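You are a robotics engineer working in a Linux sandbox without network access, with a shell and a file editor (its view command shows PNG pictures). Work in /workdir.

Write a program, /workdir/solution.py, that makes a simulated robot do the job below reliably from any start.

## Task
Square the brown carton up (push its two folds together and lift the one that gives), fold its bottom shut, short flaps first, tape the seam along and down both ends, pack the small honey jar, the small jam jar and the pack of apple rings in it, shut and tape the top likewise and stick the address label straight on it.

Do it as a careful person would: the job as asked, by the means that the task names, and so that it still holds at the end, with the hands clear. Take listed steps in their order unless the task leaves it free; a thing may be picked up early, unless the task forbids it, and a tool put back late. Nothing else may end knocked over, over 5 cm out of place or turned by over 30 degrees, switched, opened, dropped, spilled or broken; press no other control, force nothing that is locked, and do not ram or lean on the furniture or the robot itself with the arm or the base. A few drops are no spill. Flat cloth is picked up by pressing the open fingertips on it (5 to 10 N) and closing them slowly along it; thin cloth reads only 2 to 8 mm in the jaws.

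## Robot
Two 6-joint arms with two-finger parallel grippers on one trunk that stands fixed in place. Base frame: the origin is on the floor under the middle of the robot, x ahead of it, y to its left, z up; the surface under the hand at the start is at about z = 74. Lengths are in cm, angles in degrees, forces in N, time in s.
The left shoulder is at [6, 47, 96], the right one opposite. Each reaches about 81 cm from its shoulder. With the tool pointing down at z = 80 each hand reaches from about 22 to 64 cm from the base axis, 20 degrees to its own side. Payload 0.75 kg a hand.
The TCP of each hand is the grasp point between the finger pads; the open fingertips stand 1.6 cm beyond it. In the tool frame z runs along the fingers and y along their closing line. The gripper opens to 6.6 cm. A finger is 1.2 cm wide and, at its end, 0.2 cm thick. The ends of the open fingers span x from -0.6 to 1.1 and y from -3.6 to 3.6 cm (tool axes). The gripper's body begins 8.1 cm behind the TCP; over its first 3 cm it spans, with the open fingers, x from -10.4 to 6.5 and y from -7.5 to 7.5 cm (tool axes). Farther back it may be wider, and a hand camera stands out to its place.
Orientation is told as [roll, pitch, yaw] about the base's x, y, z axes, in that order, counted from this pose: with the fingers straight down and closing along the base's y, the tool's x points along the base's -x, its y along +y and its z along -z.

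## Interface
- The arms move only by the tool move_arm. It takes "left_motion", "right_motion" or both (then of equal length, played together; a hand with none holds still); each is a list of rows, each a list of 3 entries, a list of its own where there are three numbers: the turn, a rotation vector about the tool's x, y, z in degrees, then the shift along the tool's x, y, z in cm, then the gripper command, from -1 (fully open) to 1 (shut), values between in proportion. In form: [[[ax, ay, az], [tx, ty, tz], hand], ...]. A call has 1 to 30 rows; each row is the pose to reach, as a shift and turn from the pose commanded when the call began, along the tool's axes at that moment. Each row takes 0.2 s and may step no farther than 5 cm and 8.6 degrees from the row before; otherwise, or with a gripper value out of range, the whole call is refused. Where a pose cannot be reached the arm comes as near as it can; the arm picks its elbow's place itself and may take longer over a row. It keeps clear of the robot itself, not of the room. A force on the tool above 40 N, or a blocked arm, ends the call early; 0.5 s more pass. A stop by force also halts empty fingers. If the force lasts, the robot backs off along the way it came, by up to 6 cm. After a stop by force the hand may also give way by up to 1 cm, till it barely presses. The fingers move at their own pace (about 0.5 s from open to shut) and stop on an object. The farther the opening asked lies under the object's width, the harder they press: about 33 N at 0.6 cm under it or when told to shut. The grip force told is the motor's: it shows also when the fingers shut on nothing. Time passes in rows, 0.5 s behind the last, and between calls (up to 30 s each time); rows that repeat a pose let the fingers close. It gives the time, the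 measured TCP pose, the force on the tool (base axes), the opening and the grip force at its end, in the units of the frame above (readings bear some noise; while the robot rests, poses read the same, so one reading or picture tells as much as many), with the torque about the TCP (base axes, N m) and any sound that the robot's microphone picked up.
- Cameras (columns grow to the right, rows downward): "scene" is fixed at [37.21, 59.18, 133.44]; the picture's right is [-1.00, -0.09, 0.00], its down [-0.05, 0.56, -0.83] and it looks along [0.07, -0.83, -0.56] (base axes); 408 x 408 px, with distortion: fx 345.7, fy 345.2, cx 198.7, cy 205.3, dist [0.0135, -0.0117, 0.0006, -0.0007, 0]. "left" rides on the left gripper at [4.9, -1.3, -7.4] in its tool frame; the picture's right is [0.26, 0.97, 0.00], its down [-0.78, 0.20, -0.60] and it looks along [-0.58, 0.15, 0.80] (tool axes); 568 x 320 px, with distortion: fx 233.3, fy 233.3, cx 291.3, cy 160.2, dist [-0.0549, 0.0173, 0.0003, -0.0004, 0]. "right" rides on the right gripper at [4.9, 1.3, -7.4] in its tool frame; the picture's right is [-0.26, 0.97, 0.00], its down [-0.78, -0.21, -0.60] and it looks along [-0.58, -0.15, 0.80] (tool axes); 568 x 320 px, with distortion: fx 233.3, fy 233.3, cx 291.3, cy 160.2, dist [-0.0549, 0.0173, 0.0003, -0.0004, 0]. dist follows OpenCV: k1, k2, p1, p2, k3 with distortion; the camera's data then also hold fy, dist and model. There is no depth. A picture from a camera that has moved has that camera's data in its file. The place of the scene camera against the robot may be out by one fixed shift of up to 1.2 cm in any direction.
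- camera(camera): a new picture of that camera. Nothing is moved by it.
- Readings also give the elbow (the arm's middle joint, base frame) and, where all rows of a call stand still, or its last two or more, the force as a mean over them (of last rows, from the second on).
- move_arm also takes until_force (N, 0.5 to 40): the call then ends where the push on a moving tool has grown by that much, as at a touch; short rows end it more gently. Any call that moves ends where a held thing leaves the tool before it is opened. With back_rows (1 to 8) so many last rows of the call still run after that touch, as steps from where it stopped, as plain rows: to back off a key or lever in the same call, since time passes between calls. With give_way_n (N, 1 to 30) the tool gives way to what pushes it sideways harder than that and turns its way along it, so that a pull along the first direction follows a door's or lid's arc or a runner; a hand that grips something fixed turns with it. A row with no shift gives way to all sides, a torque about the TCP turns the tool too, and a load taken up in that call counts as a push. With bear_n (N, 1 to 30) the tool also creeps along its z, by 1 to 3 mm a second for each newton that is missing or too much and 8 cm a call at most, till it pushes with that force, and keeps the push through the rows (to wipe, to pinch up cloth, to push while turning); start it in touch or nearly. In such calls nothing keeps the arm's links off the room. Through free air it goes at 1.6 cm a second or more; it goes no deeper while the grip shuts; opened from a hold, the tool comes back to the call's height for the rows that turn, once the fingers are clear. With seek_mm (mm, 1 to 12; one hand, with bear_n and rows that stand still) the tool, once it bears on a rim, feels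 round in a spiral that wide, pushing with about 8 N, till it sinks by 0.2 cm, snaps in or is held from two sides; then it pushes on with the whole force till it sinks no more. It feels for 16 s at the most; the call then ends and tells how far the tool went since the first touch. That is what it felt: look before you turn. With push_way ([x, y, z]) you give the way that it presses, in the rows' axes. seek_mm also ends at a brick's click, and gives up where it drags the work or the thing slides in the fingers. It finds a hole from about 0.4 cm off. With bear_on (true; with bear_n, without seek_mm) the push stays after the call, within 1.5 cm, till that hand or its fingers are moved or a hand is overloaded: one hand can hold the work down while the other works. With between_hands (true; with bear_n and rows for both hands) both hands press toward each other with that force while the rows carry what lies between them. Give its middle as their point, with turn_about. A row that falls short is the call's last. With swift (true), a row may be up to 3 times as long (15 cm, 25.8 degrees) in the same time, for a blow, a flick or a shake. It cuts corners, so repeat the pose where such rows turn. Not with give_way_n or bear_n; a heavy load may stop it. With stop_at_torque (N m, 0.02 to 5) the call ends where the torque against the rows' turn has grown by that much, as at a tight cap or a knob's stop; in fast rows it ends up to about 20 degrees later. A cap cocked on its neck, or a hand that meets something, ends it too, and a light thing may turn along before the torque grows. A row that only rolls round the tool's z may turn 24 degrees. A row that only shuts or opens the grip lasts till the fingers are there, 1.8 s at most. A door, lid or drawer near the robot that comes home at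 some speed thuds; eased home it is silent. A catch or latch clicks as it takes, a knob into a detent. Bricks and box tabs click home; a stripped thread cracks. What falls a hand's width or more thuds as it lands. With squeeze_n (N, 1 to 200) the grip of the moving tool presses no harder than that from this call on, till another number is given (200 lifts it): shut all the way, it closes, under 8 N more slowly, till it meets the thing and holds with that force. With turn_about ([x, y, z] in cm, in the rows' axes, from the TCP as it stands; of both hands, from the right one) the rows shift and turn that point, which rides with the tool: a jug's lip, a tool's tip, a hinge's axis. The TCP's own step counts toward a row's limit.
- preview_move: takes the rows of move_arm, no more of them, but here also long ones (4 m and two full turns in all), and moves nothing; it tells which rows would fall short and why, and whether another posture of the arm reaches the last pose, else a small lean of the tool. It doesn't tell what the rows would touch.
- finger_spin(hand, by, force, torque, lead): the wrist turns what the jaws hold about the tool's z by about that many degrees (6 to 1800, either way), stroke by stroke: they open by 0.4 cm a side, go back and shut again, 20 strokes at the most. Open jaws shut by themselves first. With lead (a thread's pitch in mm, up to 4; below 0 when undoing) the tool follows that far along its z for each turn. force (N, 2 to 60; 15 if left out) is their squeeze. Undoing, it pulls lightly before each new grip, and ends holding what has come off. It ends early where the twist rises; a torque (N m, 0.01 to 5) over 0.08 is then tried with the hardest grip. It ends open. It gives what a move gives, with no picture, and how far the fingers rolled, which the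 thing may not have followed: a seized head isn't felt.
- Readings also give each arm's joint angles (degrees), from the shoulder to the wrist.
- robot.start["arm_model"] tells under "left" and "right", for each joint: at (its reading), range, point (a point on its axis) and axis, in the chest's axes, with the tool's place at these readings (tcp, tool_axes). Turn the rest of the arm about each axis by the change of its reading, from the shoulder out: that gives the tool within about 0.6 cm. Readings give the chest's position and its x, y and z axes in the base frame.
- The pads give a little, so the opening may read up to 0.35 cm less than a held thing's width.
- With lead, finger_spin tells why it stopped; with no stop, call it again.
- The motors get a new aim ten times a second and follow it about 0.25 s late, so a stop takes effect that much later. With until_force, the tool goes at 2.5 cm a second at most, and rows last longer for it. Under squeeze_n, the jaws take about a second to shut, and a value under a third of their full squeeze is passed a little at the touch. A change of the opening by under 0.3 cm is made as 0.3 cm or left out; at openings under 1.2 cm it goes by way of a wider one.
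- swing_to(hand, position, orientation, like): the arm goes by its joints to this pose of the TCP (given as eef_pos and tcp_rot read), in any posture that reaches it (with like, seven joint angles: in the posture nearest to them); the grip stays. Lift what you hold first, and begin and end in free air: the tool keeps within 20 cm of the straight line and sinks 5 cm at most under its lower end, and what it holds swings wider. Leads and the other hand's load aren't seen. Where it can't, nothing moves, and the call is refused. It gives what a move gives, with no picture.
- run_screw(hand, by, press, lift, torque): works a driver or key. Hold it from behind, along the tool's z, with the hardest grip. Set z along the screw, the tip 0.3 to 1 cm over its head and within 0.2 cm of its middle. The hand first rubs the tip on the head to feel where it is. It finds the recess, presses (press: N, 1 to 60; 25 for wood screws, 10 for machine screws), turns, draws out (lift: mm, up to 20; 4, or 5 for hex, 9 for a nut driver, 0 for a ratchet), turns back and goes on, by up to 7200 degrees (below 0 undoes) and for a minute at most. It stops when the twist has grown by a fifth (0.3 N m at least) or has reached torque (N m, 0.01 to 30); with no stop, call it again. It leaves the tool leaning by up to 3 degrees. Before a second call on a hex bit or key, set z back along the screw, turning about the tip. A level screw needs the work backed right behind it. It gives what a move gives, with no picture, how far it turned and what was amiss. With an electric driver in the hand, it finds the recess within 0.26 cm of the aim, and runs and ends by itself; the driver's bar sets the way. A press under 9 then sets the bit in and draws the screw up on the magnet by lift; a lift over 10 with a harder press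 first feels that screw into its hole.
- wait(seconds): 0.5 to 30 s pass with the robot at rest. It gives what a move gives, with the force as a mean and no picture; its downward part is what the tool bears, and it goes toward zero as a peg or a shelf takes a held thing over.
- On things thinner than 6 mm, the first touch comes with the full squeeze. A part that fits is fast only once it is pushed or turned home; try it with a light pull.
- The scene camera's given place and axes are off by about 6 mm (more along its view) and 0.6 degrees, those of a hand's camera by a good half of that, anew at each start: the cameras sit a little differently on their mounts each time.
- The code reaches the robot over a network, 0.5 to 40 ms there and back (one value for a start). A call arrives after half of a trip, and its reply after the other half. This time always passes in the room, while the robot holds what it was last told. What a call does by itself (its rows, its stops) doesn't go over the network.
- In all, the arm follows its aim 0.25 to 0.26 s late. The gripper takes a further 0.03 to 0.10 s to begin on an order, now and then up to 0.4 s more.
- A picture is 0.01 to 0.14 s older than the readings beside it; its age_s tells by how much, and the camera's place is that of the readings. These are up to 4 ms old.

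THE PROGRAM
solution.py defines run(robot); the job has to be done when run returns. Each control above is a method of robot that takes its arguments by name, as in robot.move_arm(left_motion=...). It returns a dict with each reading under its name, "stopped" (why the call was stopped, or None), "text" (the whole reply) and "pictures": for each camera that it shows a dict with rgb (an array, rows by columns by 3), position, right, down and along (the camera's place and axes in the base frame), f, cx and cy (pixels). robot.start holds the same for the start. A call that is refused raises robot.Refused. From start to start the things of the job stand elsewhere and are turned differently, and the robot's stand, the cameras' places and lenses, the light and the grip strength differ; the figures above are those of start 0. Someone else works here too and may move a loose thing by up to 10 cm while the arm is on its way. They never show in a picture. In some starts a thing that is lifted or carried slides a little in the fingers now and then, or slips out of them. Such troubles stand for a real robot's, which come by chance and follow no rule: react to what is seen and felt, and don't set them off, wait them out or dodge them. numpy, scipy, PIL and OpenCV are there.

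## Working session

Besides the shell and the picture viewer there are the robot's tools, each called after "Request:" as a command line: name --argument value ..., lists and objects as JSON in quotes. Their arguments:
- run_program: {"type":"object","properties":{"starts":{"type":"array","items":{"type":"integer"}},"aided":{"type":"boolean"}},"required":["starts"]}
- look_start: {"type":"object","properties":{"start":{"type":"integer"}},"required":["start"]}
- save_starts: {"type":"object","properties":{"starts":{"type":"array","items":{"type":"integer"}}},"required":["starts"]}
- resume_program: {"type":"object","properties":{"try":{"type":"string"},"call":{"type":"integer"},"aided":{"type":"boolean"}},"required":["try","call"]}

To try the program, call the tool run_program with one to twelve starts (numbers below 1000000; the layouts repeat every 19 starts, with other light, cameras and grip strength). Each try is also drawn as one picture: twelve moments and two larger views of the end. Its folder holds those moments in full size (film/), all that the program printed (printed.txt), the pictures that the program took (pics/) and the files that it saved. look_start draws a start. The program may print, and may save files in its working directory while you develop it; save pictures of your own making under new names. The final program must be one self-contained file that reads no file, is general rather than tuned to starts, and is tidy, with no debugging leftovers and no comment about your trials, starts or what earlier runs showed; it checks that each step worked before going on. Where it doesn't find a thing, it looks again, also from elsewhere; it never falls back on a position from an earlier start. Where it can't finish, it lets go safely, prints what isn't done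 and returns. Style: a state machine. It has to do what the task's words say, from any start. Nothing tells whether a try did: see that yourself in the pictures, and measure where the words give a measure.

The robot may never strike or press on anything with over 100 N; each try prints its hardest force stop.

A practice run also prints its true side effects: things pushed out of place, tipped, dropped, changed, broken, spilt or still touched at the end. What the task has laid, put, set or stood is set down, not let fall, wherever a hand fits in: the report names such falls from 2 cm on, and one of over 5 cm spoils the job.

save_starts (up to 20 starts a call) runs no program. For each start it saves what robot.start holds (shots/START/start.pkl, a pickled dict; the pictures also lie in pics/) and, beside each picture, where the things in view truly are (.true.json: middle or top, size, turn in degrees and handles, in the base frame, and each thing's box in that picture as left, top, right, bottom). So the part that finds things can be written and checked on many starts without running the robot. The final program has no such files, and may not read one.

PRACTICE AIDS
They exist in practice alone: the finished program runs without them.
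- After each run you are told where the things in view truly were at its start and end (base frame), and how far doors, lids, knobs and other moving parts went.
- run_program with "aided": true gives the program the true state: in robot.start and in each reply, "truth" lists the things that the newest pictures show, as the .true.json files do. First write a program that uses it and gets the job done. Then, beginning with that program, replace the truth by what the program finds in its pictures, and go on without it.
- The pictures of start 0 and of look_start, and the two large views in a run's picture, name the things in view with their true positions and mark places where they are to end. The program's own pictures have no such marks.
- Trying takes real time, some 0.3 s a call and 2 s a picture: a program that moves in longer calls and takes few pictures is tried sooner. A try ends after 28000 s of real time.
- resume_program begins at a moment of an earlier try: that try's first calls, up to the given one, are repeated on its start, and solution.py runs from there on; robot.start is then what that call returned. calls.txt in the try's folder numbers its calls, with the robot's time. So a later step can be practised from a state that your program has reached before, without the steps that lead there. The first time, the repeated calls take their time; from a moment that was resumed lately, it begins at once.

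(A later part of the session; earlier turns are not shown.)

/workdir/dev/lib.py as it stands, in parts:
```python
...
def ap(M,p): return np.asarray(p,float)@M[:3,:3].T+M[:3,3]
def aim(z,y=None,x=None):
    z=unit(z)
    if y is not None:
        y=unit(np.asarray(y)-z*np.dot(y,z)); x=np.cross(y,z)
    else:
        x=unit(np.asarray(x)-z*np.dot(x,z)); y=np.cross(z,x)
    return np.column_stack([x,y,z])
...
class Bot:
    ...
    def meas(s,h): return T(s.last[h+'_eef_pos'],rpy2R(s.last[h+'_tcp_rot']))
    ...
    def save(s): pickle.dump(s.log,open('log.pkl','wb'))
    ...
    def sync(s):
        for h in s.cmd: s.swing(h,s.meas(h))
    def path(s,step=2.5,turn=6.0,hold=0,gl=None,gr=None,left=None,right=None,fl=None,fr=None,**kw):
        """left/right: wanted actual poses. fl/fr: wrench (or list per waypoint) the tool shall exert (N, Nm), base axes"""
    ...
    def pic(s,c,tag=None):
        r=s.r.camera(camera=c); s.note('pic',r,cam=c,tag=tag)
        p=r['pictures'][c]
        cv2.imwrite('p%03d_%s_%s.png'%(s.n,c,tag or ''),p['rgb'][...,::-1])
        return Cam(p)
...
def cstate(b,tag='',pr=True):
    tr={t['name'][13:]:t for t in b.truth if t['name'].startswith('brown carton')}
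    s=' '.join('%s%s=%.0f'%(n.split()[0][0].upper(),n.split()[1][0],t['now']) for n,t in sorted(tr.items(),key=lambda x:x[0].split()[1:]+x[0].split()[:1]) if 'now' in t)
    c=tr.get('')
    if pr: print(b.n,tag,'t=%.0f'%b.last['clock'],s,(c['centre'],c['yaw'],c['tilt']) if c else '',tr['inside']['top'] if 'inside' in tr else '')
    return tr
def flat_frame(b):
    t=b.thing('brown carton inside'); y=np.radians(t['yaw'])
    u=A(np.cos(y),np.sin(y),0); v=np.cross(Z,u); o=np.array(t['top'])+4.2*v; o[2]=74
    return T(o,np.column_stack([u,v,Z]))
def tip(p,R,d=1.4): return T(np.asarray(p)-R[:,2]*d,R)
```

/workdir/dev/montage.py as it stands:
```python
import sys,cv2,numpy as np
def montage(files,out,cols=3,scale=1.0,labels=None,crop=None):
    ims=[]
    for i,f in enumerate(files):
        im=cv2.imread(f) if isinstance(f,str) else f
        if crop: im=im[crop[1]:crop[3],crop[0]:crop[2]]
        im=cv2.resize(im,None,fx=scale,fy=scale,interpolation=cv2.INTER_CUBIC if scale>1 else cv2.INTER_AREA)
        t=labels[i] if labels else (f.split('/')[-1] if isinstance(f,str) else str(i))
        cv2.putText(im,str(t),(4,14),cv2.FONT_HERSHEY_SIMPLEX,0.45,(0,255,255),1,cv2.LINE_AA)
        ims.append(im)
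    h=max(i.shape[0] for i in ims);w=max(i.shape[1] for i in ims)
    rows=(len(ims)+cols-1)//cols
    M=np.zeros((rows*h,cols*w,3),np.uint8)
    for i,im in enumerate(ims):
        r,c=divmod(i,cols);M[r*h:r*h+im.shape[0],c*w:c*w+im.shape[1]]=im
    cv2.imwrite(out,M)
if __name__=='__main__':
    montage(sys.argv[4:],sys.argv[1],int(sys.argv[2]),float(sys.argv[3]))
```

```bash
cd /workdir && cat solution.py && ls runs dev
```

```text
import sys; sys.path.insert(0,'/workdir/dev')
from lib import *
def run(robot):
    b=Bot(robot)
    try: main(b)
    finally: b.save()
def ang(b):
    t=cstate(b,pr=False)
    return [t[k]['now'] for k in('left wall','right wall') if k in t]+[180-t[k]['now'] for k in('back wall',) if k in t], t['inside']['top'] if 'inside' in t else ''
def main(b):
    b.sync()
    for al,ar in((20,20),(32,32),(32,12),(12,32)):
        C=flat_frame(b); u,v=C[:3,0],C[:3,1]
        def RL(a): return aim(-Z*np.cos(np.radians(a))+u*np.sin(np.radians(a)),x=-u)
        def RR(a): return aim(-Z*np.cos(np.radians(a))-u*np.sin(np.radians(a)),x=u)
        L=lambda x,z,a=al: tip(ap(C,[x,0,z]),RL(a),1.6); R=lambda x,z,a=ar: tip(ap(C,[x,0,z]),RR(a),1.6)
        b.path(left=[L(-12,8),L(-12,2)],right=[R(25.5,8),R(25.5,2)])
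        b.path(left=L(-12,-.1),right=R(25.5,-.1),step=.6)
        zl=b.meas('left')[2,3]-L(0,0)[2,3]+.05; zr=b.meas('right')[2,3]-R(0,0)[2,3]+.05; print(al,ar,zl,zr)
        b.path(left=L(-10.6,zl),right=R(24.6,zr),step=.5)
        for F in(5,10,15,20,25,30):
            b.path(fl=u*F,fr=-u*F,hold=2); print(F,ang(b),b.last['left_force'],b.last['right_force'])
            if ang(b)[0][0]>3: break
        b.pic('left');b.pic('right')
        b.path(fl=0,fr=0); b.path(left=L(-12,zl+.3),right=R(25.5,zr+.3)); print('rel',ang(b))
        if ang(b)[0][0]>3: break
dev:
__pycache__
lib.py
montage.py
show.py
sysid.py

runs:
002_start0
003_start0
004_start0
005_start0
006_start0
007_start0
008_start18
009_start18
010_start18
010_start5
011_start18
012_start18
013_start0
```

```bash
cd /workdir && cat dev/lib.py
```

```text
import numpy as np, pickle, cv2, os, glob, copy
from scipy.spatial.transform import Rotation as Rot
np.set_printoptions(precision=2,suppress=True,linewidth=170)
R0=np.diag([-1.,1,-1])
X,Y,Z=np.eye(3)
def A(*v): return np.array(v,float)
def unit(v): v=np.asarray(v,float); return v/np.linalg.norm(v)
def rpy2R(r): return Rot.from_euler('xyz',r,degrees=True).as_matrix()@R0
def R2rpy(R): return Rot.from_matrix(R@R0).as_euler('xyz',degrees=True)
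def rot(axis,deg): return Rot.from_rotvec(unit(axis)*np.radians(deg)).as_matrix()
def rv(R): return Rot.from_matrix(R).as_rotvec(degrees=True)
def Rv(v): return Rot.from_rotvec(v,degrees=True).as_matrix()
def T(p,R=None):
    M=np.eye(4); M[:3,3]=p
    if R is not None: M[:3,:3]=R
    return M
def inv(M): return T(-M[:3,:3].T@M[:3,3],M[:3,:3].T)
def ap(M,p): return np.asarray(p,float)@M[:3,:3].T+M[:3,3]
def aim(z,y=None,x=None):
    z=unit(z)
    if y is not None:
        y=unit(np.asarray(y)-z*np.dot(y,z)); x=np.cross(y,z)
    else:
        x=unit(np.asarray(x)-z*np.dot(x,z)); y=np.cross(z,x)
    return np.column_stack([x,y,z])
def lerp(Ma,Mb,s):
    return T(Ma[:3,3]+(Mb[:3,3]-Ma[:3,3])*s, Ma[:3,:3]@Rv(rv(Ma[:3,:3].T@Mb[:3,:3])*s))
def about(point,axis,deg):
    R=rot(axis,deg); return T(point-R@point,R)
def shift(M,d): M=M.copy(); M[:3,3]+=d; return M
def ortho(R):
    u,s,vt=np.linalg.svd(R); return u@vt

def rx(a): c,s=np.cos(np.radians(a)),np.sin(np.radians(a)); return np.array([[1,0,0],[0,c,-s],[0,s,c]])
def ry(a): c,s=np.cos(np.radians(a)),np.sin(np.radians(a)); return np.array([[c,0,s],[0,1,0],[-s,0,c]])
def rz(a): c,s=np.cos(np.radians(a)),np.sin(np.radians(a)); return np.array([[c,-s,0],[s,c,0],[0,0,1]])
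def wrap(a): return (a+180)%360-180
RT=ry(-90)@R0
class Kin:
    L1,L2,L3,BEND=30.585,30.0,19.972,11.225
    rng=np.array([[-175,175],[-104,70],[2,178],[-175,175],[-105,126],[-175,175.]])
    def __init__(s,h):
        s.sh=A(6,47 if h=='left' else -47,96); s.sg=A(-1,1,1,-1,1,-1) if h=='left' else np.ones(6)
    def chain(s,q):
        R1=rz(q[0]); el=s.sh+R1@ry(q[1]+s.BEND)@Z*s.L1; R3=R1@ry(q[1]+q[2]-90); wr=el+R3[:,0]*s.L2
        R4=R3@rx(q[3]); R5=R4@ry(q[4]); R=R5@rx(q[5])@RT
        return T(wr+R[:,2]*s.L3,R),np.array([s.sh,s.sh,el,wr,wr,wr]),np.array([Z,R1[:,1],R1[:,1],R3[:,0],R4[:,1],R5[:,0]])
    def fk(s,q): return s.chain(q)[0]
    def jac(s,q,at=None):
        M,p,a=s.chain(q)
        return np.vstack([np.cross(a,(M[:3,3] if at is None else at)-p).T/100,a.T])
    def ik(s,M,near=None):
        d=M[:3,3]-M[:3,2]*s.L3-s.sh; D=np.linalg.norm(d)
        if D>s.L1+s.L2-.02: return None
        q1=np.degrees(np.arctan2(d[1],d[0])); dip=np.degrees(np.arctan2(np.hypot(d[0],d[1]),d[2]))
        a=np.degrees(np.arccos((s.L1**2+D*D-s.L2**2)/(2*s.L1*D))); c=np.degrees(np.arccos((s.L2**2+D*D-s.L1**2)/(2*s.L2*D)))
        q2=dip-a-s.BEND; q3=dip+c-q2
        W=(rz(q1)@ry(q2+q3-90)).T@M[:3,:3]@RT.T
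        q5=np.degrees(np.arccos(np.clip(W[0,0],-1,1))); q4=np.degrees(np.arctan2(W[1,0],-W[2,0])); q6=np.degrees(np.arctan2(W[0,1],W[0,2]))
        q=A(q1,q2,q3,q4,q5,q6)
        if near is None: return q
        opts=[q,A(q1,q2,q3,q4+180,-q5,q6+180)]
        opts=[near+wrap(o-near) for o in opts]
        return min(opts,key=lambda o:np.abs(o-near).sum())
    def margin(s,q):
        if q is None: return -99
        m=np.minimum(q-s.rng[:,0],s.rng[:,1]-q); m[2]=min(m[2],q[2]-22)
        return m.min()
MID=A(0,-1.03,-.33,0,0,0); PLAY=A(.17,1.0,.45,.28,.3,.22); STIFF=A(2.9,4.3,3.6,1.15,1.8,.38)

CAMT={}
for h,sg in (('left',-1),('right',1)):
    CAMT[h]=T([4.9,1.3*sg,-7.4],ortho(np.array([[-0.26*sg,0.97,0],[-0.78,-0.205*sg,-0.6],[-0.58,-0.15*sg,0.8]]).T))

class Cam:
    def __init__(s,p):
        s.rgb=p.get('rgb'); s.M=T(p['position'],ortho(np.column_stack([p['right'],p['down'],p['along']])))
        s.K=np.array([[p['f'],0,p['cx']],[0,p.get('fy',p['f']),p['cy']],[0,0,1.]]); s.dist=np.array(p.get('dist',np.zeros(5)),float)
    def proj(s,P,M=None):
        c=ap(inv(s.M if M is None else M),np.atleast_2d(P))
        x,y=c[:,0]/c[:,2],c[:,1]/c[:,2]; r2=np.minimum(x*x+y*y,3); k1,k2,p1,p2,k3=s.dist
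        g=1+k1*r2+k2*r2**2+k3*r2**3
        xd=x*g+2*p1*x*y+p2*(r2+2*x*x); yd=y*g+p1*(r2+2*y*y)+2*p2*x*y
        return np.column_stack([s.K[0,0]*xd+s.K[0,2],s.K[1,1]*yd+s.K[1,2]])
    def rays(s,uv):
        n=cv2.undistortPointsIter(np.atleast_2d(np.asarray(uv,float)).reshape(-1,1,2),s.K,s.dist,None,None,(3,30,1e-9)).reshape(-1,2)
        return np.column_stack([n,np.ones(len(n))])@s.M[:3,:3].T
    def onz(s,uv,z):
        d=s.rays(uv); o=s.M[:3,3]
        return o+d*((z-o[2])/d[:,2])[:,None]

class Bot:
    wide=150
    def __init__(s,robot,state=None):
        s.r=robot; s.last=robot.start; s.log=[]; s.n=0; s.truth=robot.start.get('truth')
        s.kin={h:Kin(h) for h in ('left','right')}
        if state:
            run,n=state; e=[e for e in pickle.load(open(glob.glob('/workdir/runs/%s*/log.pkl'%run)[0],'rb')) if e['n']==n][0]
            s.last=e['last']; s.cmd=e['cmd']; s.g=e['g']; s.goal=e['goal']; s.load=e['load']; s.dir=e['dir']; s.n=n; s.mem=e.get('mem',{}); s.truth=s.truth or e['reply'].get('truth')
        else:
            s.cmd={h:s.meas(h) for h in s.kin}; s.goal=dict(s.cmd); s.g={h:-1. for h in s.cmd}; s.load={h:np.zeros(6) for h in s.cmd}; s.dir={h:np.zeros(6) for h in s.cmd}; s.mem={}
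    def meas(s,h): return T(s.last[h+'_eef_pos'],rpy2R(s.last[h+'_tcp_rot']))
    def q(s,h):
        q=np.array(s.last[h+'_joint angles'])[[0,1,3,4,5,6]]*s.kin[h].sg
        f=s.kin[h].ik(s.meas(h),q)
        return q if f is None or abs(f-q).max()>1 else f
    def note(s,kind,r,**k):
        s.n+=1
        if 'clock' in r and 'left_eef_pos' in r: s.last=r
        if 'truth' in r: s.truth=r['truth']
        s.log.append(copy.deepcopy(dict(kind=kind,n=s.n,reply={a:b for a,b in r.items() if a not in('text',)},last={a:b for a,b in s.last.items() if a not in('text','pictures','truth')},cmd=s.cmd,g=s.g,goal=s.goal,load=s.load,dir=s.dir,mem=s.mem,**k)))
        extra=[l for l in r['text'].split('\n') if not l.startswith(('clock','left_','right_','chest','left joints','right joints','taken','stops so far'))]
        if extra: print('   !!',s.n,kind,' | '.join(extra)[:s.wide])
    def save(s): pickle.dump(s.log,open('log.pkl','wb'))
    def swing(s,h,M,like=None):
        k={} if like is None else dict(like=[float(v) for v in np.insert(like*s.kin[h].sg,2,0)])
        r=s.r.swing_to(hand=h,position=M[:3,3].tolist(),orientation=R2rpy(M[:3,:3]).tolist(),**k)
        s.cmd[h]=M.copy(); s.goal[h]=M.copy(); s.note('swing',r); return r
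    def sync(s):
        for h in s.cmd: s.swing(h,s.meas(h))
    def path(s,step=2.5,turn=6.0,hold=0,gl=None,gr=None,left=None,right=None,fl=None,fr=None,**kw):
        """left/right: wanted actual poses. fl/fr: wrench (or list per waypoint) the tool shall exert (N, Nm), base axes"""
        ways={h:([w] if isinstance(w,np.ndarray) and w.ndim==2 else list(w)) for h,w in (('left',left),('right',right)) if w is not None}
        for h,g,f in(('left',gl,fl),('right',gr,fr)):
            if g is not None: s.g[h]=g
            if g is not None or f is not None: ways.setdefault(h,None)
        n=max([len(w) for w in ways.values() if w]+[1]); loads={}
        for h in ways:
            if not ways[h]: ways[h]=[s.goal[h]]
            ways[h]=ways[h]+[ways[h][-1]]*(n-len(ways[h]))
            f={'left':fl,'right':fr}[h]
            f=np.atleast_2d(s.load[h] if f is None else np.array(f,float))
            if f.shape[1]==1: f=np.zeros((1,3))
            f=np.pad(f,((0,0),(0,6-f.shape[1]))); loads[h]=list(f)+[f[-1]]*(n-len(f))
        want={h:[] for h in ways}; prev={h:(s.goal[h],s.load[h]) for h in ways}
        for i in range(n):
            m=1
            for h in ways:
                D=inv(prev[h][0])@ways[h][i]
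                m=max(m,int(np.ceil(np.linalg.norm(D[:3,3])/step-1e-6)),int(np.ceil(np.linalg.norm(rv(D[:3,:3]))/turn-1e-6)),int(np.ceil(np.linalg.norm(loads[h][i]-prev[h][1])/2)))
            for h in ways:
                want[h]+=[(lerp(prev[h][0],ways[h][i],(j+1)/m),prev[h][1]+(loads[h][i]-prev[h][1])*(j+1)/m) for j in range(m)]; prev[h]=(ways[h][i],loads[h][i])
        rows={}
        for h in ways:
            k=s.kin[h]; q=s.q(h); rows[h]=[]; d=s.dir[h].copy()
            for M,f in want[h]:
                qn=k.ik(M,q)
                if qn is None or k.margin(qn)<-15 or (qn<k.rng[:,0]).any() or (qn>k.rng[:,1]).any(): raise RuntimeError('unreachable %s %s %s'%(h,M[:3,3],qn))
                mv=np.abs(qn-q)>.06; d=np.where(mv,np.sign(qn-q),d); q=np.where(mv,qn,q)
                qc=qn+MID+PLAY*d+k.jac(qn).T@f/STIFF
                rows[h].append(k.fk(np.clip(qc,k.rng[:,0]+.1,k.rng[:,1]-.1)))
            s.dir[h]=d; s.goal[h],s.load[h]=want[h][-1]
        out={h:[] for h in ways}; prev={h:s.cmd[h] for h in ways}
        for i in range(len(next(iter(rows.values())))):
            m=1
            for h in ways:
                D=inv(prev[h])@rows[h][i]; m=max(m,int(np.ceil(np.linalg.norm(D[:3,3])/4.9)),int(np.ceil(np.linalg.norm(rv(D[:3,:3]))/8.4)))
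            for h in ways: out[h]+=[lerp(prev[h],rows[h][i],(j+1)/m) for j in range(m)]; prev[h]=rows[h][i]
        rows=out
        for h in ways: rows[h]+=[rows[h][-1]]*hold
        N=len(next(iter(rows.values())))
        for a in range(0,N,30):
            args={}
            for h in ways:
                Ci=inv(s.cmd[h]); args[h+'_motion']=[[rv((Ci@M)[:3,:3]).tolist(),(Ci@M)[:3,3].tolist(),float(s.g[h])] for M in rows[h][a:a+30]]
            r=s.r.move_arm(**args,**kw)
            for h in ways: s.cmd[h]=rows[h][a:a+30][-1].copy()
            s.last=r
            for h in ways:
                if r['stopped'] or (h+' hand out of reach') in r['text']: s.cmd[h]=s.meas(h); s.goal[h]=s.meas(h); s.load[h]=np.zeros(6)
            s.note('move',r)
            if r['stopped']: break
        return r
    def go(s,h,M=None,g=None,f=None,**kw):
        return s.path(**{h:M,'g'+h[0]:g,'f'+h[0]:f},**kw)
    def grip(s,h,g,**kw): return s.path(**{'g'+h[0]:g},**kw)
    def pic(s,c,tag=None):
        r=s.r.camera(camera=c); s.note('pic',r,cam=c,tag=tag)
        p=r['pictures'][c]
        cv2.imwrite('p%03d_%s_%s.png'%(s.n,c,tag or ''),p['rgb'][...,::-1])
        return Cam(p)
    def wait(s,t): r=s.r.wait(seconds=t); s.note('wait',r); return r
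    def thing(s,name):
        for t in s.truth or []:
            if t['name']==name: return t
    def show(s,h,tag=''):
        m=s.meas(h);c=s.goal[h]
        f=lambda v,d=1:','.join('%.*f'%(d,x) for x in v)
        print(s.n,tag,h[0].upper(),'p',f(m[:3,3]),'e',f(m[:3,3]-c[:3,3]),'r',f(rv(m[:3,:3]@c[:3,:3].T),0),'F',f(s.last[h+'_force'],0),'g%.1f'%s.last[h+'_finger_gap'],'q',f(s.q(h),0))
def look_pose(h,eye,target,down):
    z=unit(np.asarray(target,float)-eye); y=unit(np.asarray(down)-z*np.dot(down,z))
    return T(eye,np.column_stack([np.cross(y,z),y,z]))@inv(CAMT[h])
def body_points():
    pts=[[0,0,1.6],[0,3.6,1.6],[0,-3.6,1.6]]
    for x in(-10.4,6.5):
        for y in(-7.5,7.5):
            for z in(-8.1,-11.1): pts.append([x,y,z])
    pts+= [[0,0,-20]]
    return np.array(pts,float)
def cstate(b,tag='',pr=True):
    tr={t['name'][13:]:t for t in b.truth if t['name'].startswith('brown carton')}
    s=' '.join('%s%s=%.0f'%(n.split()[0][0].upper(),n.split()[1][0],t['now']) for n,t in sorted(tr.items(),key=lambda x:x[0].split()[1:]+x[0].split()[:1]) if 'now' in t)
    c=tr.get('')
    if pr: print(b.n,tag,'t=%.0f'%b.last['clock'],s,(c['centre'],c['yaw'],c['tilt']) if c else '',tr['inside']['top'] if 'inside' in tr else '')
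    return tr
def flat_frame(b):
    t=b.thing('brown carton inside'); y=np.radians(t['yaw'])
    u=A(np.cos(y),np.sin(y),0); v=np.cross(Z,u); o=np.array(t['top'])+4.2*v; o[2]=74
    return T(o,np.column_stack([u,v,Z]))
def tip(p,R,d=1.4): return T(np.asarray(p)-R[:,2]*d,R)
```

View /workdir/start0/pics/000_scene.png

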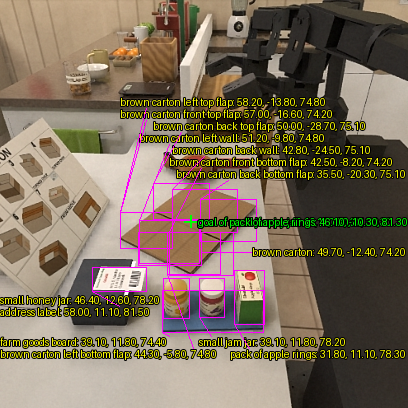

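Request:
run_program --starts '[18]' --aided true

```text
start 18: the program ran to its end; ended at 77 s after 54 calls; force stops 0; side effects: none; picture: runs/014_start18/film.png
truly, at the start (base frame, cm): brown carton middle [45.4, -8.2, 74.2], turned -89.0 degrees; small honey jar middle [47.6, 20.8, 78.2], turned -74.0 degrees; brown carton inside top [41.2, -8.2, 81.3], turned -89.0 degrees; small jam jar middle [40.6, 18.8, 78.2], turned -74.0 degrees; pack of apple rings middle [33.5, 16.8, 78.3], turned -74.0 degrees; address label middle [57.8, 16.5, 81.5], turned -90.0 degrees; brown carton left bottom flap middle [37.3, -5.2, 74.8], turned to 0.0 degrees (shut 90.0, open 0.0); brown carton front bottom flap middle [37.0, -8.3, 74.2], turned to 0.0 degrees (shut 90.0, open 0.0); brown carton back bottom flap middle [37.1, -22.2, 75.1], turned to 0.0 degrees (shut 90.0, open 0.0); brown carton left wall middle [45.3, -5.2, 74.8], turned to 2.0 degrees (shut 90.0, open 0.0); brown carton right bottom flap middle [37.5, -25.3, 74.4], turned to -0.0 degrees (shut 90.0, open 0.0); brown carton back wall middle [45.5, -22.2, 75.1], turned to 178.0 degrees (shut 90.0, open 0.0); farm goods board middle [40.6, 18.8, 74.4], turned -74.0 degrees; brown carton right wall middle [45.5, -25.2, 74.4], turned to 2.0 degrees (shut 90.0, open 0.0); brown carton left top flap middle [53.3, -5.1, 74.8], turned to 0.0 degrees (shut 90.0, open 0.0); brown carton front top flap middle [53.8, -8.1, 74.2], turned to 0.0 degrees (shut 90.0, open 0.0)
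truly, at the end (base frame, cm): brown carton middle [43.9, 0.1, 74.2], turned -84.0 degrees; small honey jar middle [47.6, 20.8, 78.2], turned -74.0 degrees; brown carton inside top [39.7, -0.3, 81.3], turned -84.0 degrees; small jam jar middle [40.6, 19.6, 78.2], turned -77.0 degrees; pack of apple rings middle [33.3, 16.8, 78.3], turned -77.0 degrees; address label middle [57.8, 16.5, 81.5], turned -90.0 degrees; farm goods board middle [40.6, 18.8, 74.4], turned -74.0 degrees; brown carton right wall middle [45.5, -16.8, 74.4], turned to 2.0 degrees (shut 90.0, open 0.0); brown carton left wall middle [43.6, 3.1, 74.8], turned to 2.0 degrees (shut 90.0, open 0.0); brown carton right bottom flap middle [37.6, -17.6, 74.4], turned to 0.4 degrees (shut 90.0, open 0.0); brown carton back wall middle [45.2, -13.8, 75.1], turned to 178.0 degrees (shut 90.0, open 0.0); brown carton left bottom flap middle [35.6, 2.4, 74.8], turned to -0.1 degrees (shut 90.0, open 0.0); brown carton left top flap middle [51.5, 3.9, 74.8], turned to 0.0 degrees (shut 90.0, open 0.0); brown carton right top flap middle [53.5, -16.0, 74.4], turned to -0.0 degrees (shut 90.0, open 0.0); brown carton back bottom flap middle [36.9, -14.6, 75.1], turned to 0.0 degrees (shut 90.0, open 0.0); brown carton front bottom flap middle [35.5, -0.7, 74.2], turned to 0.4 degrees (shut 90.0, open 0.0)
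truly, parts that move: brown carton left bottom flap turns from 90 (shut) to 0 (open) degrees: 0 at the start, -0.1 to 0 on the way, -0.1 at the end; brown carton front bottom flap turns from 90 (shut) to 0 (open) degrees: 0 at the start, 0 to 0.5 on the way, 0.4 at the end; brown carton back bottom flap turns from 90 (shut) to 0 (open) degrees: 0 at the start, 0 to 0 on the way, 0 at the end; brown carton left wall turns from 90 (shut) to 0 (open) degrees: 2 at the start, 2 to 2.1 on the way, 2 at the end; brown carton right bottom flap turns from 90 (shut) to 0 (open) degrees: -0 at the start, -0 to 0.4 on the way, 0.4 at the end; brown carton back wall turns from 90 (shut) to 0 (open) degrees: 178 at the start, 177.9 to 178 on the way, 178 at the end; brown carton right wall turns from 90 (shut) to 0 (open) degrees: 2 at the start, 2 to 2.1 on the way, 2 at the end; brown carton left top flap turns from 90 (shut) to 0 (open) degrees: 0 at the start, 0 to 0 on the way, 0 at the end
20 20 0.5764918067425413 0.5064918067425339
5 ([2.0, 2.0, 2.0], [41.1, -8.3, 81.4]) [-9.7, 15.9, 5.9] [7.8, -3.6, -3.1]
10 ([2.0, 2.0, 2.0], [41.1, -8.4, 81.4]) [7.2, 1.9, -2.4] [-2.1, -7.7, 2.7]
15 ([2.0, 2.0, 2.0], [41.0, -8.4, 81.4]) [2.1, 10.9, -2.6] [7.2, -10.4, -3.1]
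20 ([2.0, 2.0, 2.0], [41.0, -8.4, 81.4]) [4.4, 12.2, -1.9] [5.3, -15.9, -3.4]
25 ([2.0, 2.0, 2.0], [40.9, -8.4, 81.4]) [-1.1, 22.5, -2.2] [5.2, -21.2, -4.8]
30 ([2.0, 2.0, 2.0], [40.9, -8.5, 81.4]) [-2.9, 29.5, -1.4] [5.1, -27.6, -4.0]
rel ([2.0, 2.0, 2.0], [41.0, -8.4, 81.3])
32 32 0.8131230461497296 1.3031230461497245
5 ([2.0, 2.0, 2.0], [40.9, -8.5, 81.3]) [-4.7, 9.3, 5.6] [2.1, -3.8, -3.4]
10 ([2.0, 2.0, 2.0], [40.8, -8.4, 81.4]) [3.5, 3.6, -2.5] [2.5, -6.9, -3.1]
15 ([2.0, 2.0, 2.0], [40.6, -8.5, 81.4]) [7.3, 1.2, -0.8] [0.4, -8.7, 4.9]
20 ([2.0, 2.0, 2.0], [40.6, -8.5, 81.4]) [1.5, 8.9, -0.8] [-0.1, -13.6, 7.3]
25 ([2.0, 2.0, 2.0], [40.6, -8.5, 81.4]) [-7.0, 21.7, 7.2] [5.8, -18.7, 7.8]
30 ([2.0, 2.0, 2.0], [39.6, -5.9, 81.4]) [-2.4, 3.0, 1.7] [1.6, -0.3, 3.5]
rel ([2.0, 2.0, 2.0], [40.5, -2.8, 81.3])
32 12 3.233123046149731 0.3449638388259075
5 ([2.0, 2.0, 2.0], [40.3, -1.9, 81.3]) [-0.7, 0.6, -2.2] [-5.8, -3.1, 2.6]
10 ([2.0, 2.0, 2.0], [40.3, -1.9, 81.3]) [7.8, -5.8, -2.6] [-2.6, -1.5, 1.9]
15 ([2.0, 2.0, 2.0], [40.2, -1.5, 81.3]) [1.6, -1.1, -3.9] [6.5, 1.6, -4.3]
20 ([2.0, 2.0, 2.0], [40.3, -0.7, 81.3]) [-1.9, 1.4, -3.7] [2.3, 0.9, -3.6]
25 ([2.0, 2.0, 2.0], [39.9, -0.4, 81.3]) [-7.2, 5.9, 1.3] [-0.1, -1.2, -4.8]
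30 ([2.0, 2.0, 2.0], [39.6, 0.0, 81.3]) [-4.7, 2.9, 1.4] [-4.4, -2.8, 1.2]
rel ([2.0, 2.0, 2.0], [39.6, 0.0, 81.3])
12 32 0.33496383882590236 0.6531230461497188
5 ([2.0, 2.0, 2.0], [39.8, -0.3, 81.4]) [-1.4, 6.8, 5.1] [-0.2, -6.5, 7.7]
10 ([2.0, 2.0, 2.0], [39.6, -0.2, 81.4]) [8.0, 1.9, -2.8] [-3.6, -10.9, 3.4]
15 ([2.0, 2.0, 2.0], [39.5, -0.2, 81.4]) [6.2, 7.0, -2.8] [0.7, -13.2, 9.7]
20 ([2.0, 2.0, 2.0], [39.6, -0.2, 81.4]) [2.1, 15.1, -2.6] [0.6, -18.8, 7.1]
25 ([2.0, 2.0, 2.0], [39.6, -0.2, 81.4]) [-0.4, 21.4, -2.2] [-2.7, -23.9, 6.8]
30 ([2.1, 2.1, 2.0999999999999943], [39.6, -0.3, 81.5]) [-7.3, 32.6, -1.7] [-1.9, -29.0, 5.9]
rel ([2.0, 2.0, 2.0], [39.7, -0.3, 81.3])
```

```bash
cd /workdir && ls runs/014_start18 && cat dev/show.py && python3 dev/show.py 014 2 1.0
```

```text
calls.txt
film
film.png
log.pkl
p012_left_.png
p013_right_.png
p025_left_.png
p026_right_.png
p038_left_.png
p039_right_.png
p051_left_.png
p052_right_.png
pics
printed.txt
solution.py
import sys,glob,os;sys.path.insert(0,'/workdir/dev')
from montage import *
def lastrun(): return sorted(glob.glob('/workdir/runs/*'),key=os.path.getmtime)[-1]
if __name__=='__main__':
    # show.py run|- cols scale [pattern...]
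    r=sys.argv[1]; r=lastrun() if r=='-' else glob.glob('/workdir/runs/%s_*'%r)[0]
    pats=sys.argv[4:] or ['']
    fs=[]
    for p in pats: fs+=sorted(glob.glob(r+'/p*%s*.png'%p))
    fs=sorted(set(f for f in fs if os.path.basename(f)[1].isdigit()))
    print(r,len(fs)); montage(fs,'/workdir/view/a.png',int(sys.argv[2]),float(sys.argv[3]))
/workdir/runs/014_start18 8
```

View /workdir/view/a.png

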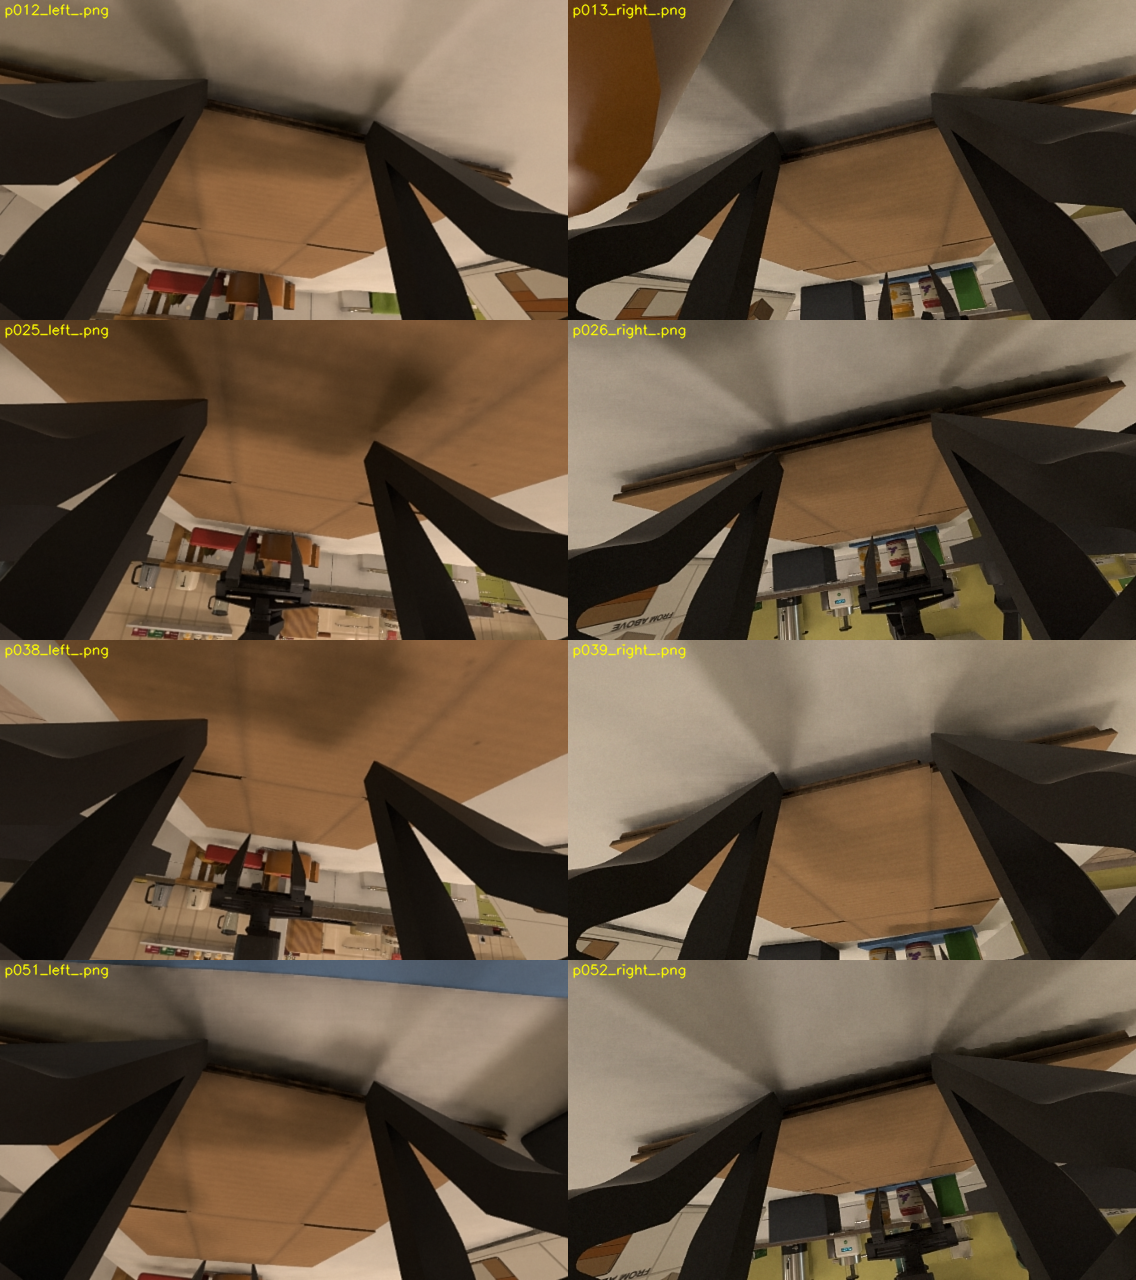

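```bash
cd /workdir && python3 -c "
import cv2,numpy as np
a=cv2.imread('runs/014_start18/p026_right_.png')[40:200,30:568]
b=cv2.imread('runs/014_start18/p039_right_.png')[70:230,30:568]
im=np.vstack([a,b]); im=(255*(im/255.)**.55).astype('uint8')
cv2.imwrite('view/a.png',cv2.resize(im,None,fx=2.6,fy=2.6,interpolation=cv2.INTER_CUBIC))"
```

```text
(no output)
```

View /workdir/view/a.png

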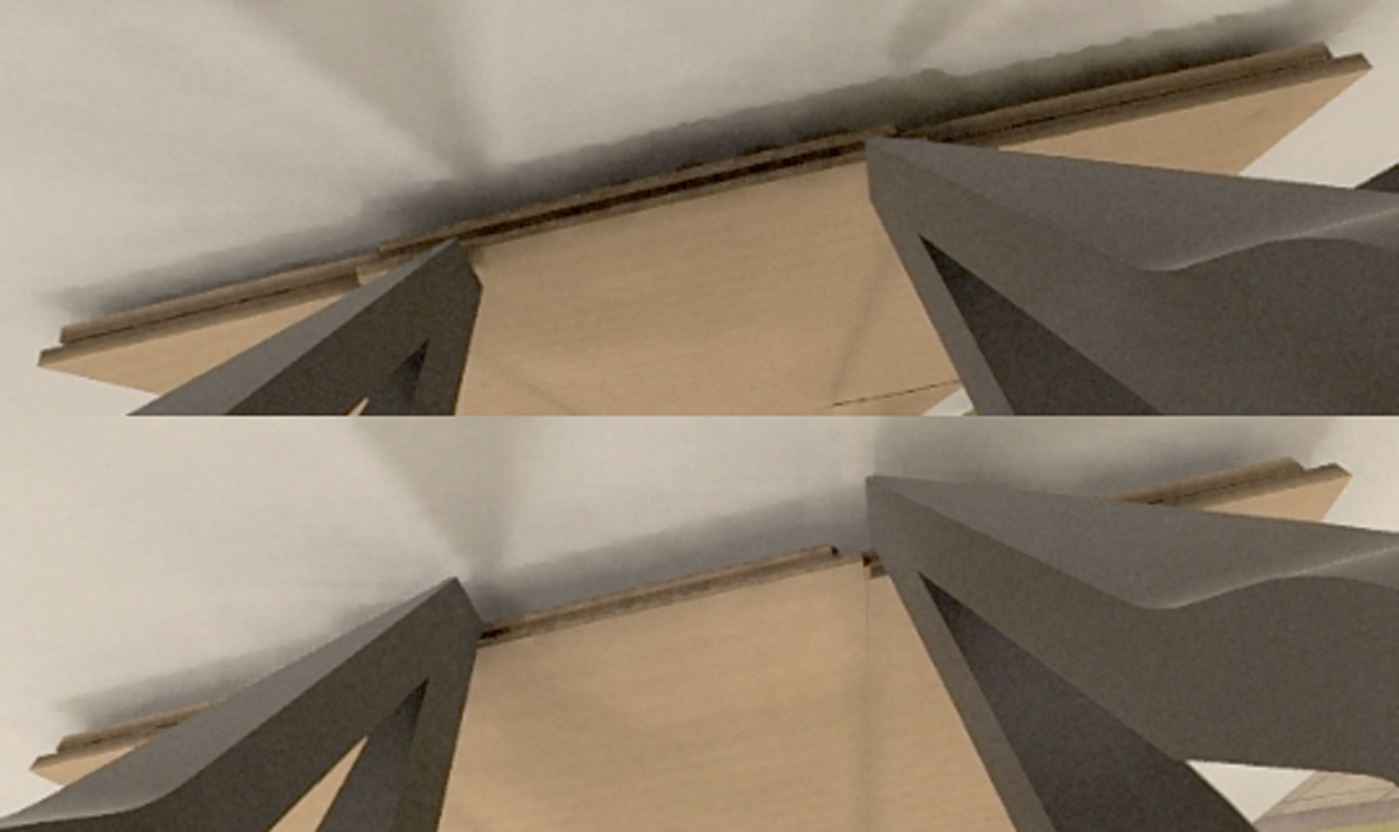

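```bash
cd /workdir && cat > solution.py <<'E'
import sys; sys.path.insert(0,'/workdir/dev')
from lib import *
def run(robot):
    b=Bot(robot)
    try: main(b)
    finally: b.save()
def ang(b):
    t=cstate(b,pr=False)
    a=[t[k]['now'] for k in('left wall','right wall') if k in t]+[180-t[k]['now'] for k in('back wall',) if k in t]
    return round(a[0],1), t['']['tilt']
def main(b):
    b.sync()
    C=flat_frame(b); u,v=C[:3,0],C[:3,1]
    def RL(a): return aim(-Z*np.cos(np.radians(a))+u*np.sin(np.radians(a)),x=-u)
    def RR(a): return aim(-Z*np.cos(np.radians(a))-u*np.sin(np.radians(a)),x=u)
    first=True
    for al,ar in((12,15),(12,32),(20,32),(0,32),(12,42),(26,32),(26,12),(26,20),(20,42)):
        C=flat_frame(b); u,v=C[:3,0],C[:3,1]
        L=lambda x,z,a=al: tip(ap(C,[x,0,z]),RL(a),1.6); R=lambda x,z,a=ar: tip(ap(C,[x,0,z]),RR(a),1.6)
        b.path(left=[L(-11.5,5),L(-11.5,1.5)],right=[R(25.5,5),R(25.5,1.5)],gl=-.2,gr=-.2)
        b.path(left=L(-11.5,-.1),right=R(25.5,-.1),step=.6)
        zl=b.meas('left')[2,3]-L(0,0)[2,3]+.05; zr=b.meas('right')[2,3]-R(0,0)[2,3]+.05
        if first:
            b.path(right=R(20,zr),left=L(-15,zl),step=.7); b.path(right=R(22,zr+1),left=L(-16,zl+1)); first=False; continue
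        b.path(left=L(-10.6,zl),right=R(24.6,zr),step=.5)
        out=[]
        for F in(15,25,34):
            r=b.path(fl=u*F-Z*4,fr=-u*F,hold=3); out.append(ang(b))
            if ang(b)[0]>3 or r['stopped']: break
        else:
            for dz in (.7,1.4,2.5):
                r=b.path(right=R(24.6,zr+dz),step=.3,hold=2); out.append(ang(b))
                if ang(b)[0]>3 or r['stopped']: break
        print(al,ar,'%.1f %.1f'%(zl,zr),out,b.last['left_force'],b.last['right_force'])
        b.pic('left');b.pic('right')
        b.path(fl=0,fr=0); b.path(left=L(-11.5,zl+.3),right=R(25.5,zr+.3)); print('rel',ang(b))
        if ang(b)[0]>3: break
E
```

```text
(no output)
```

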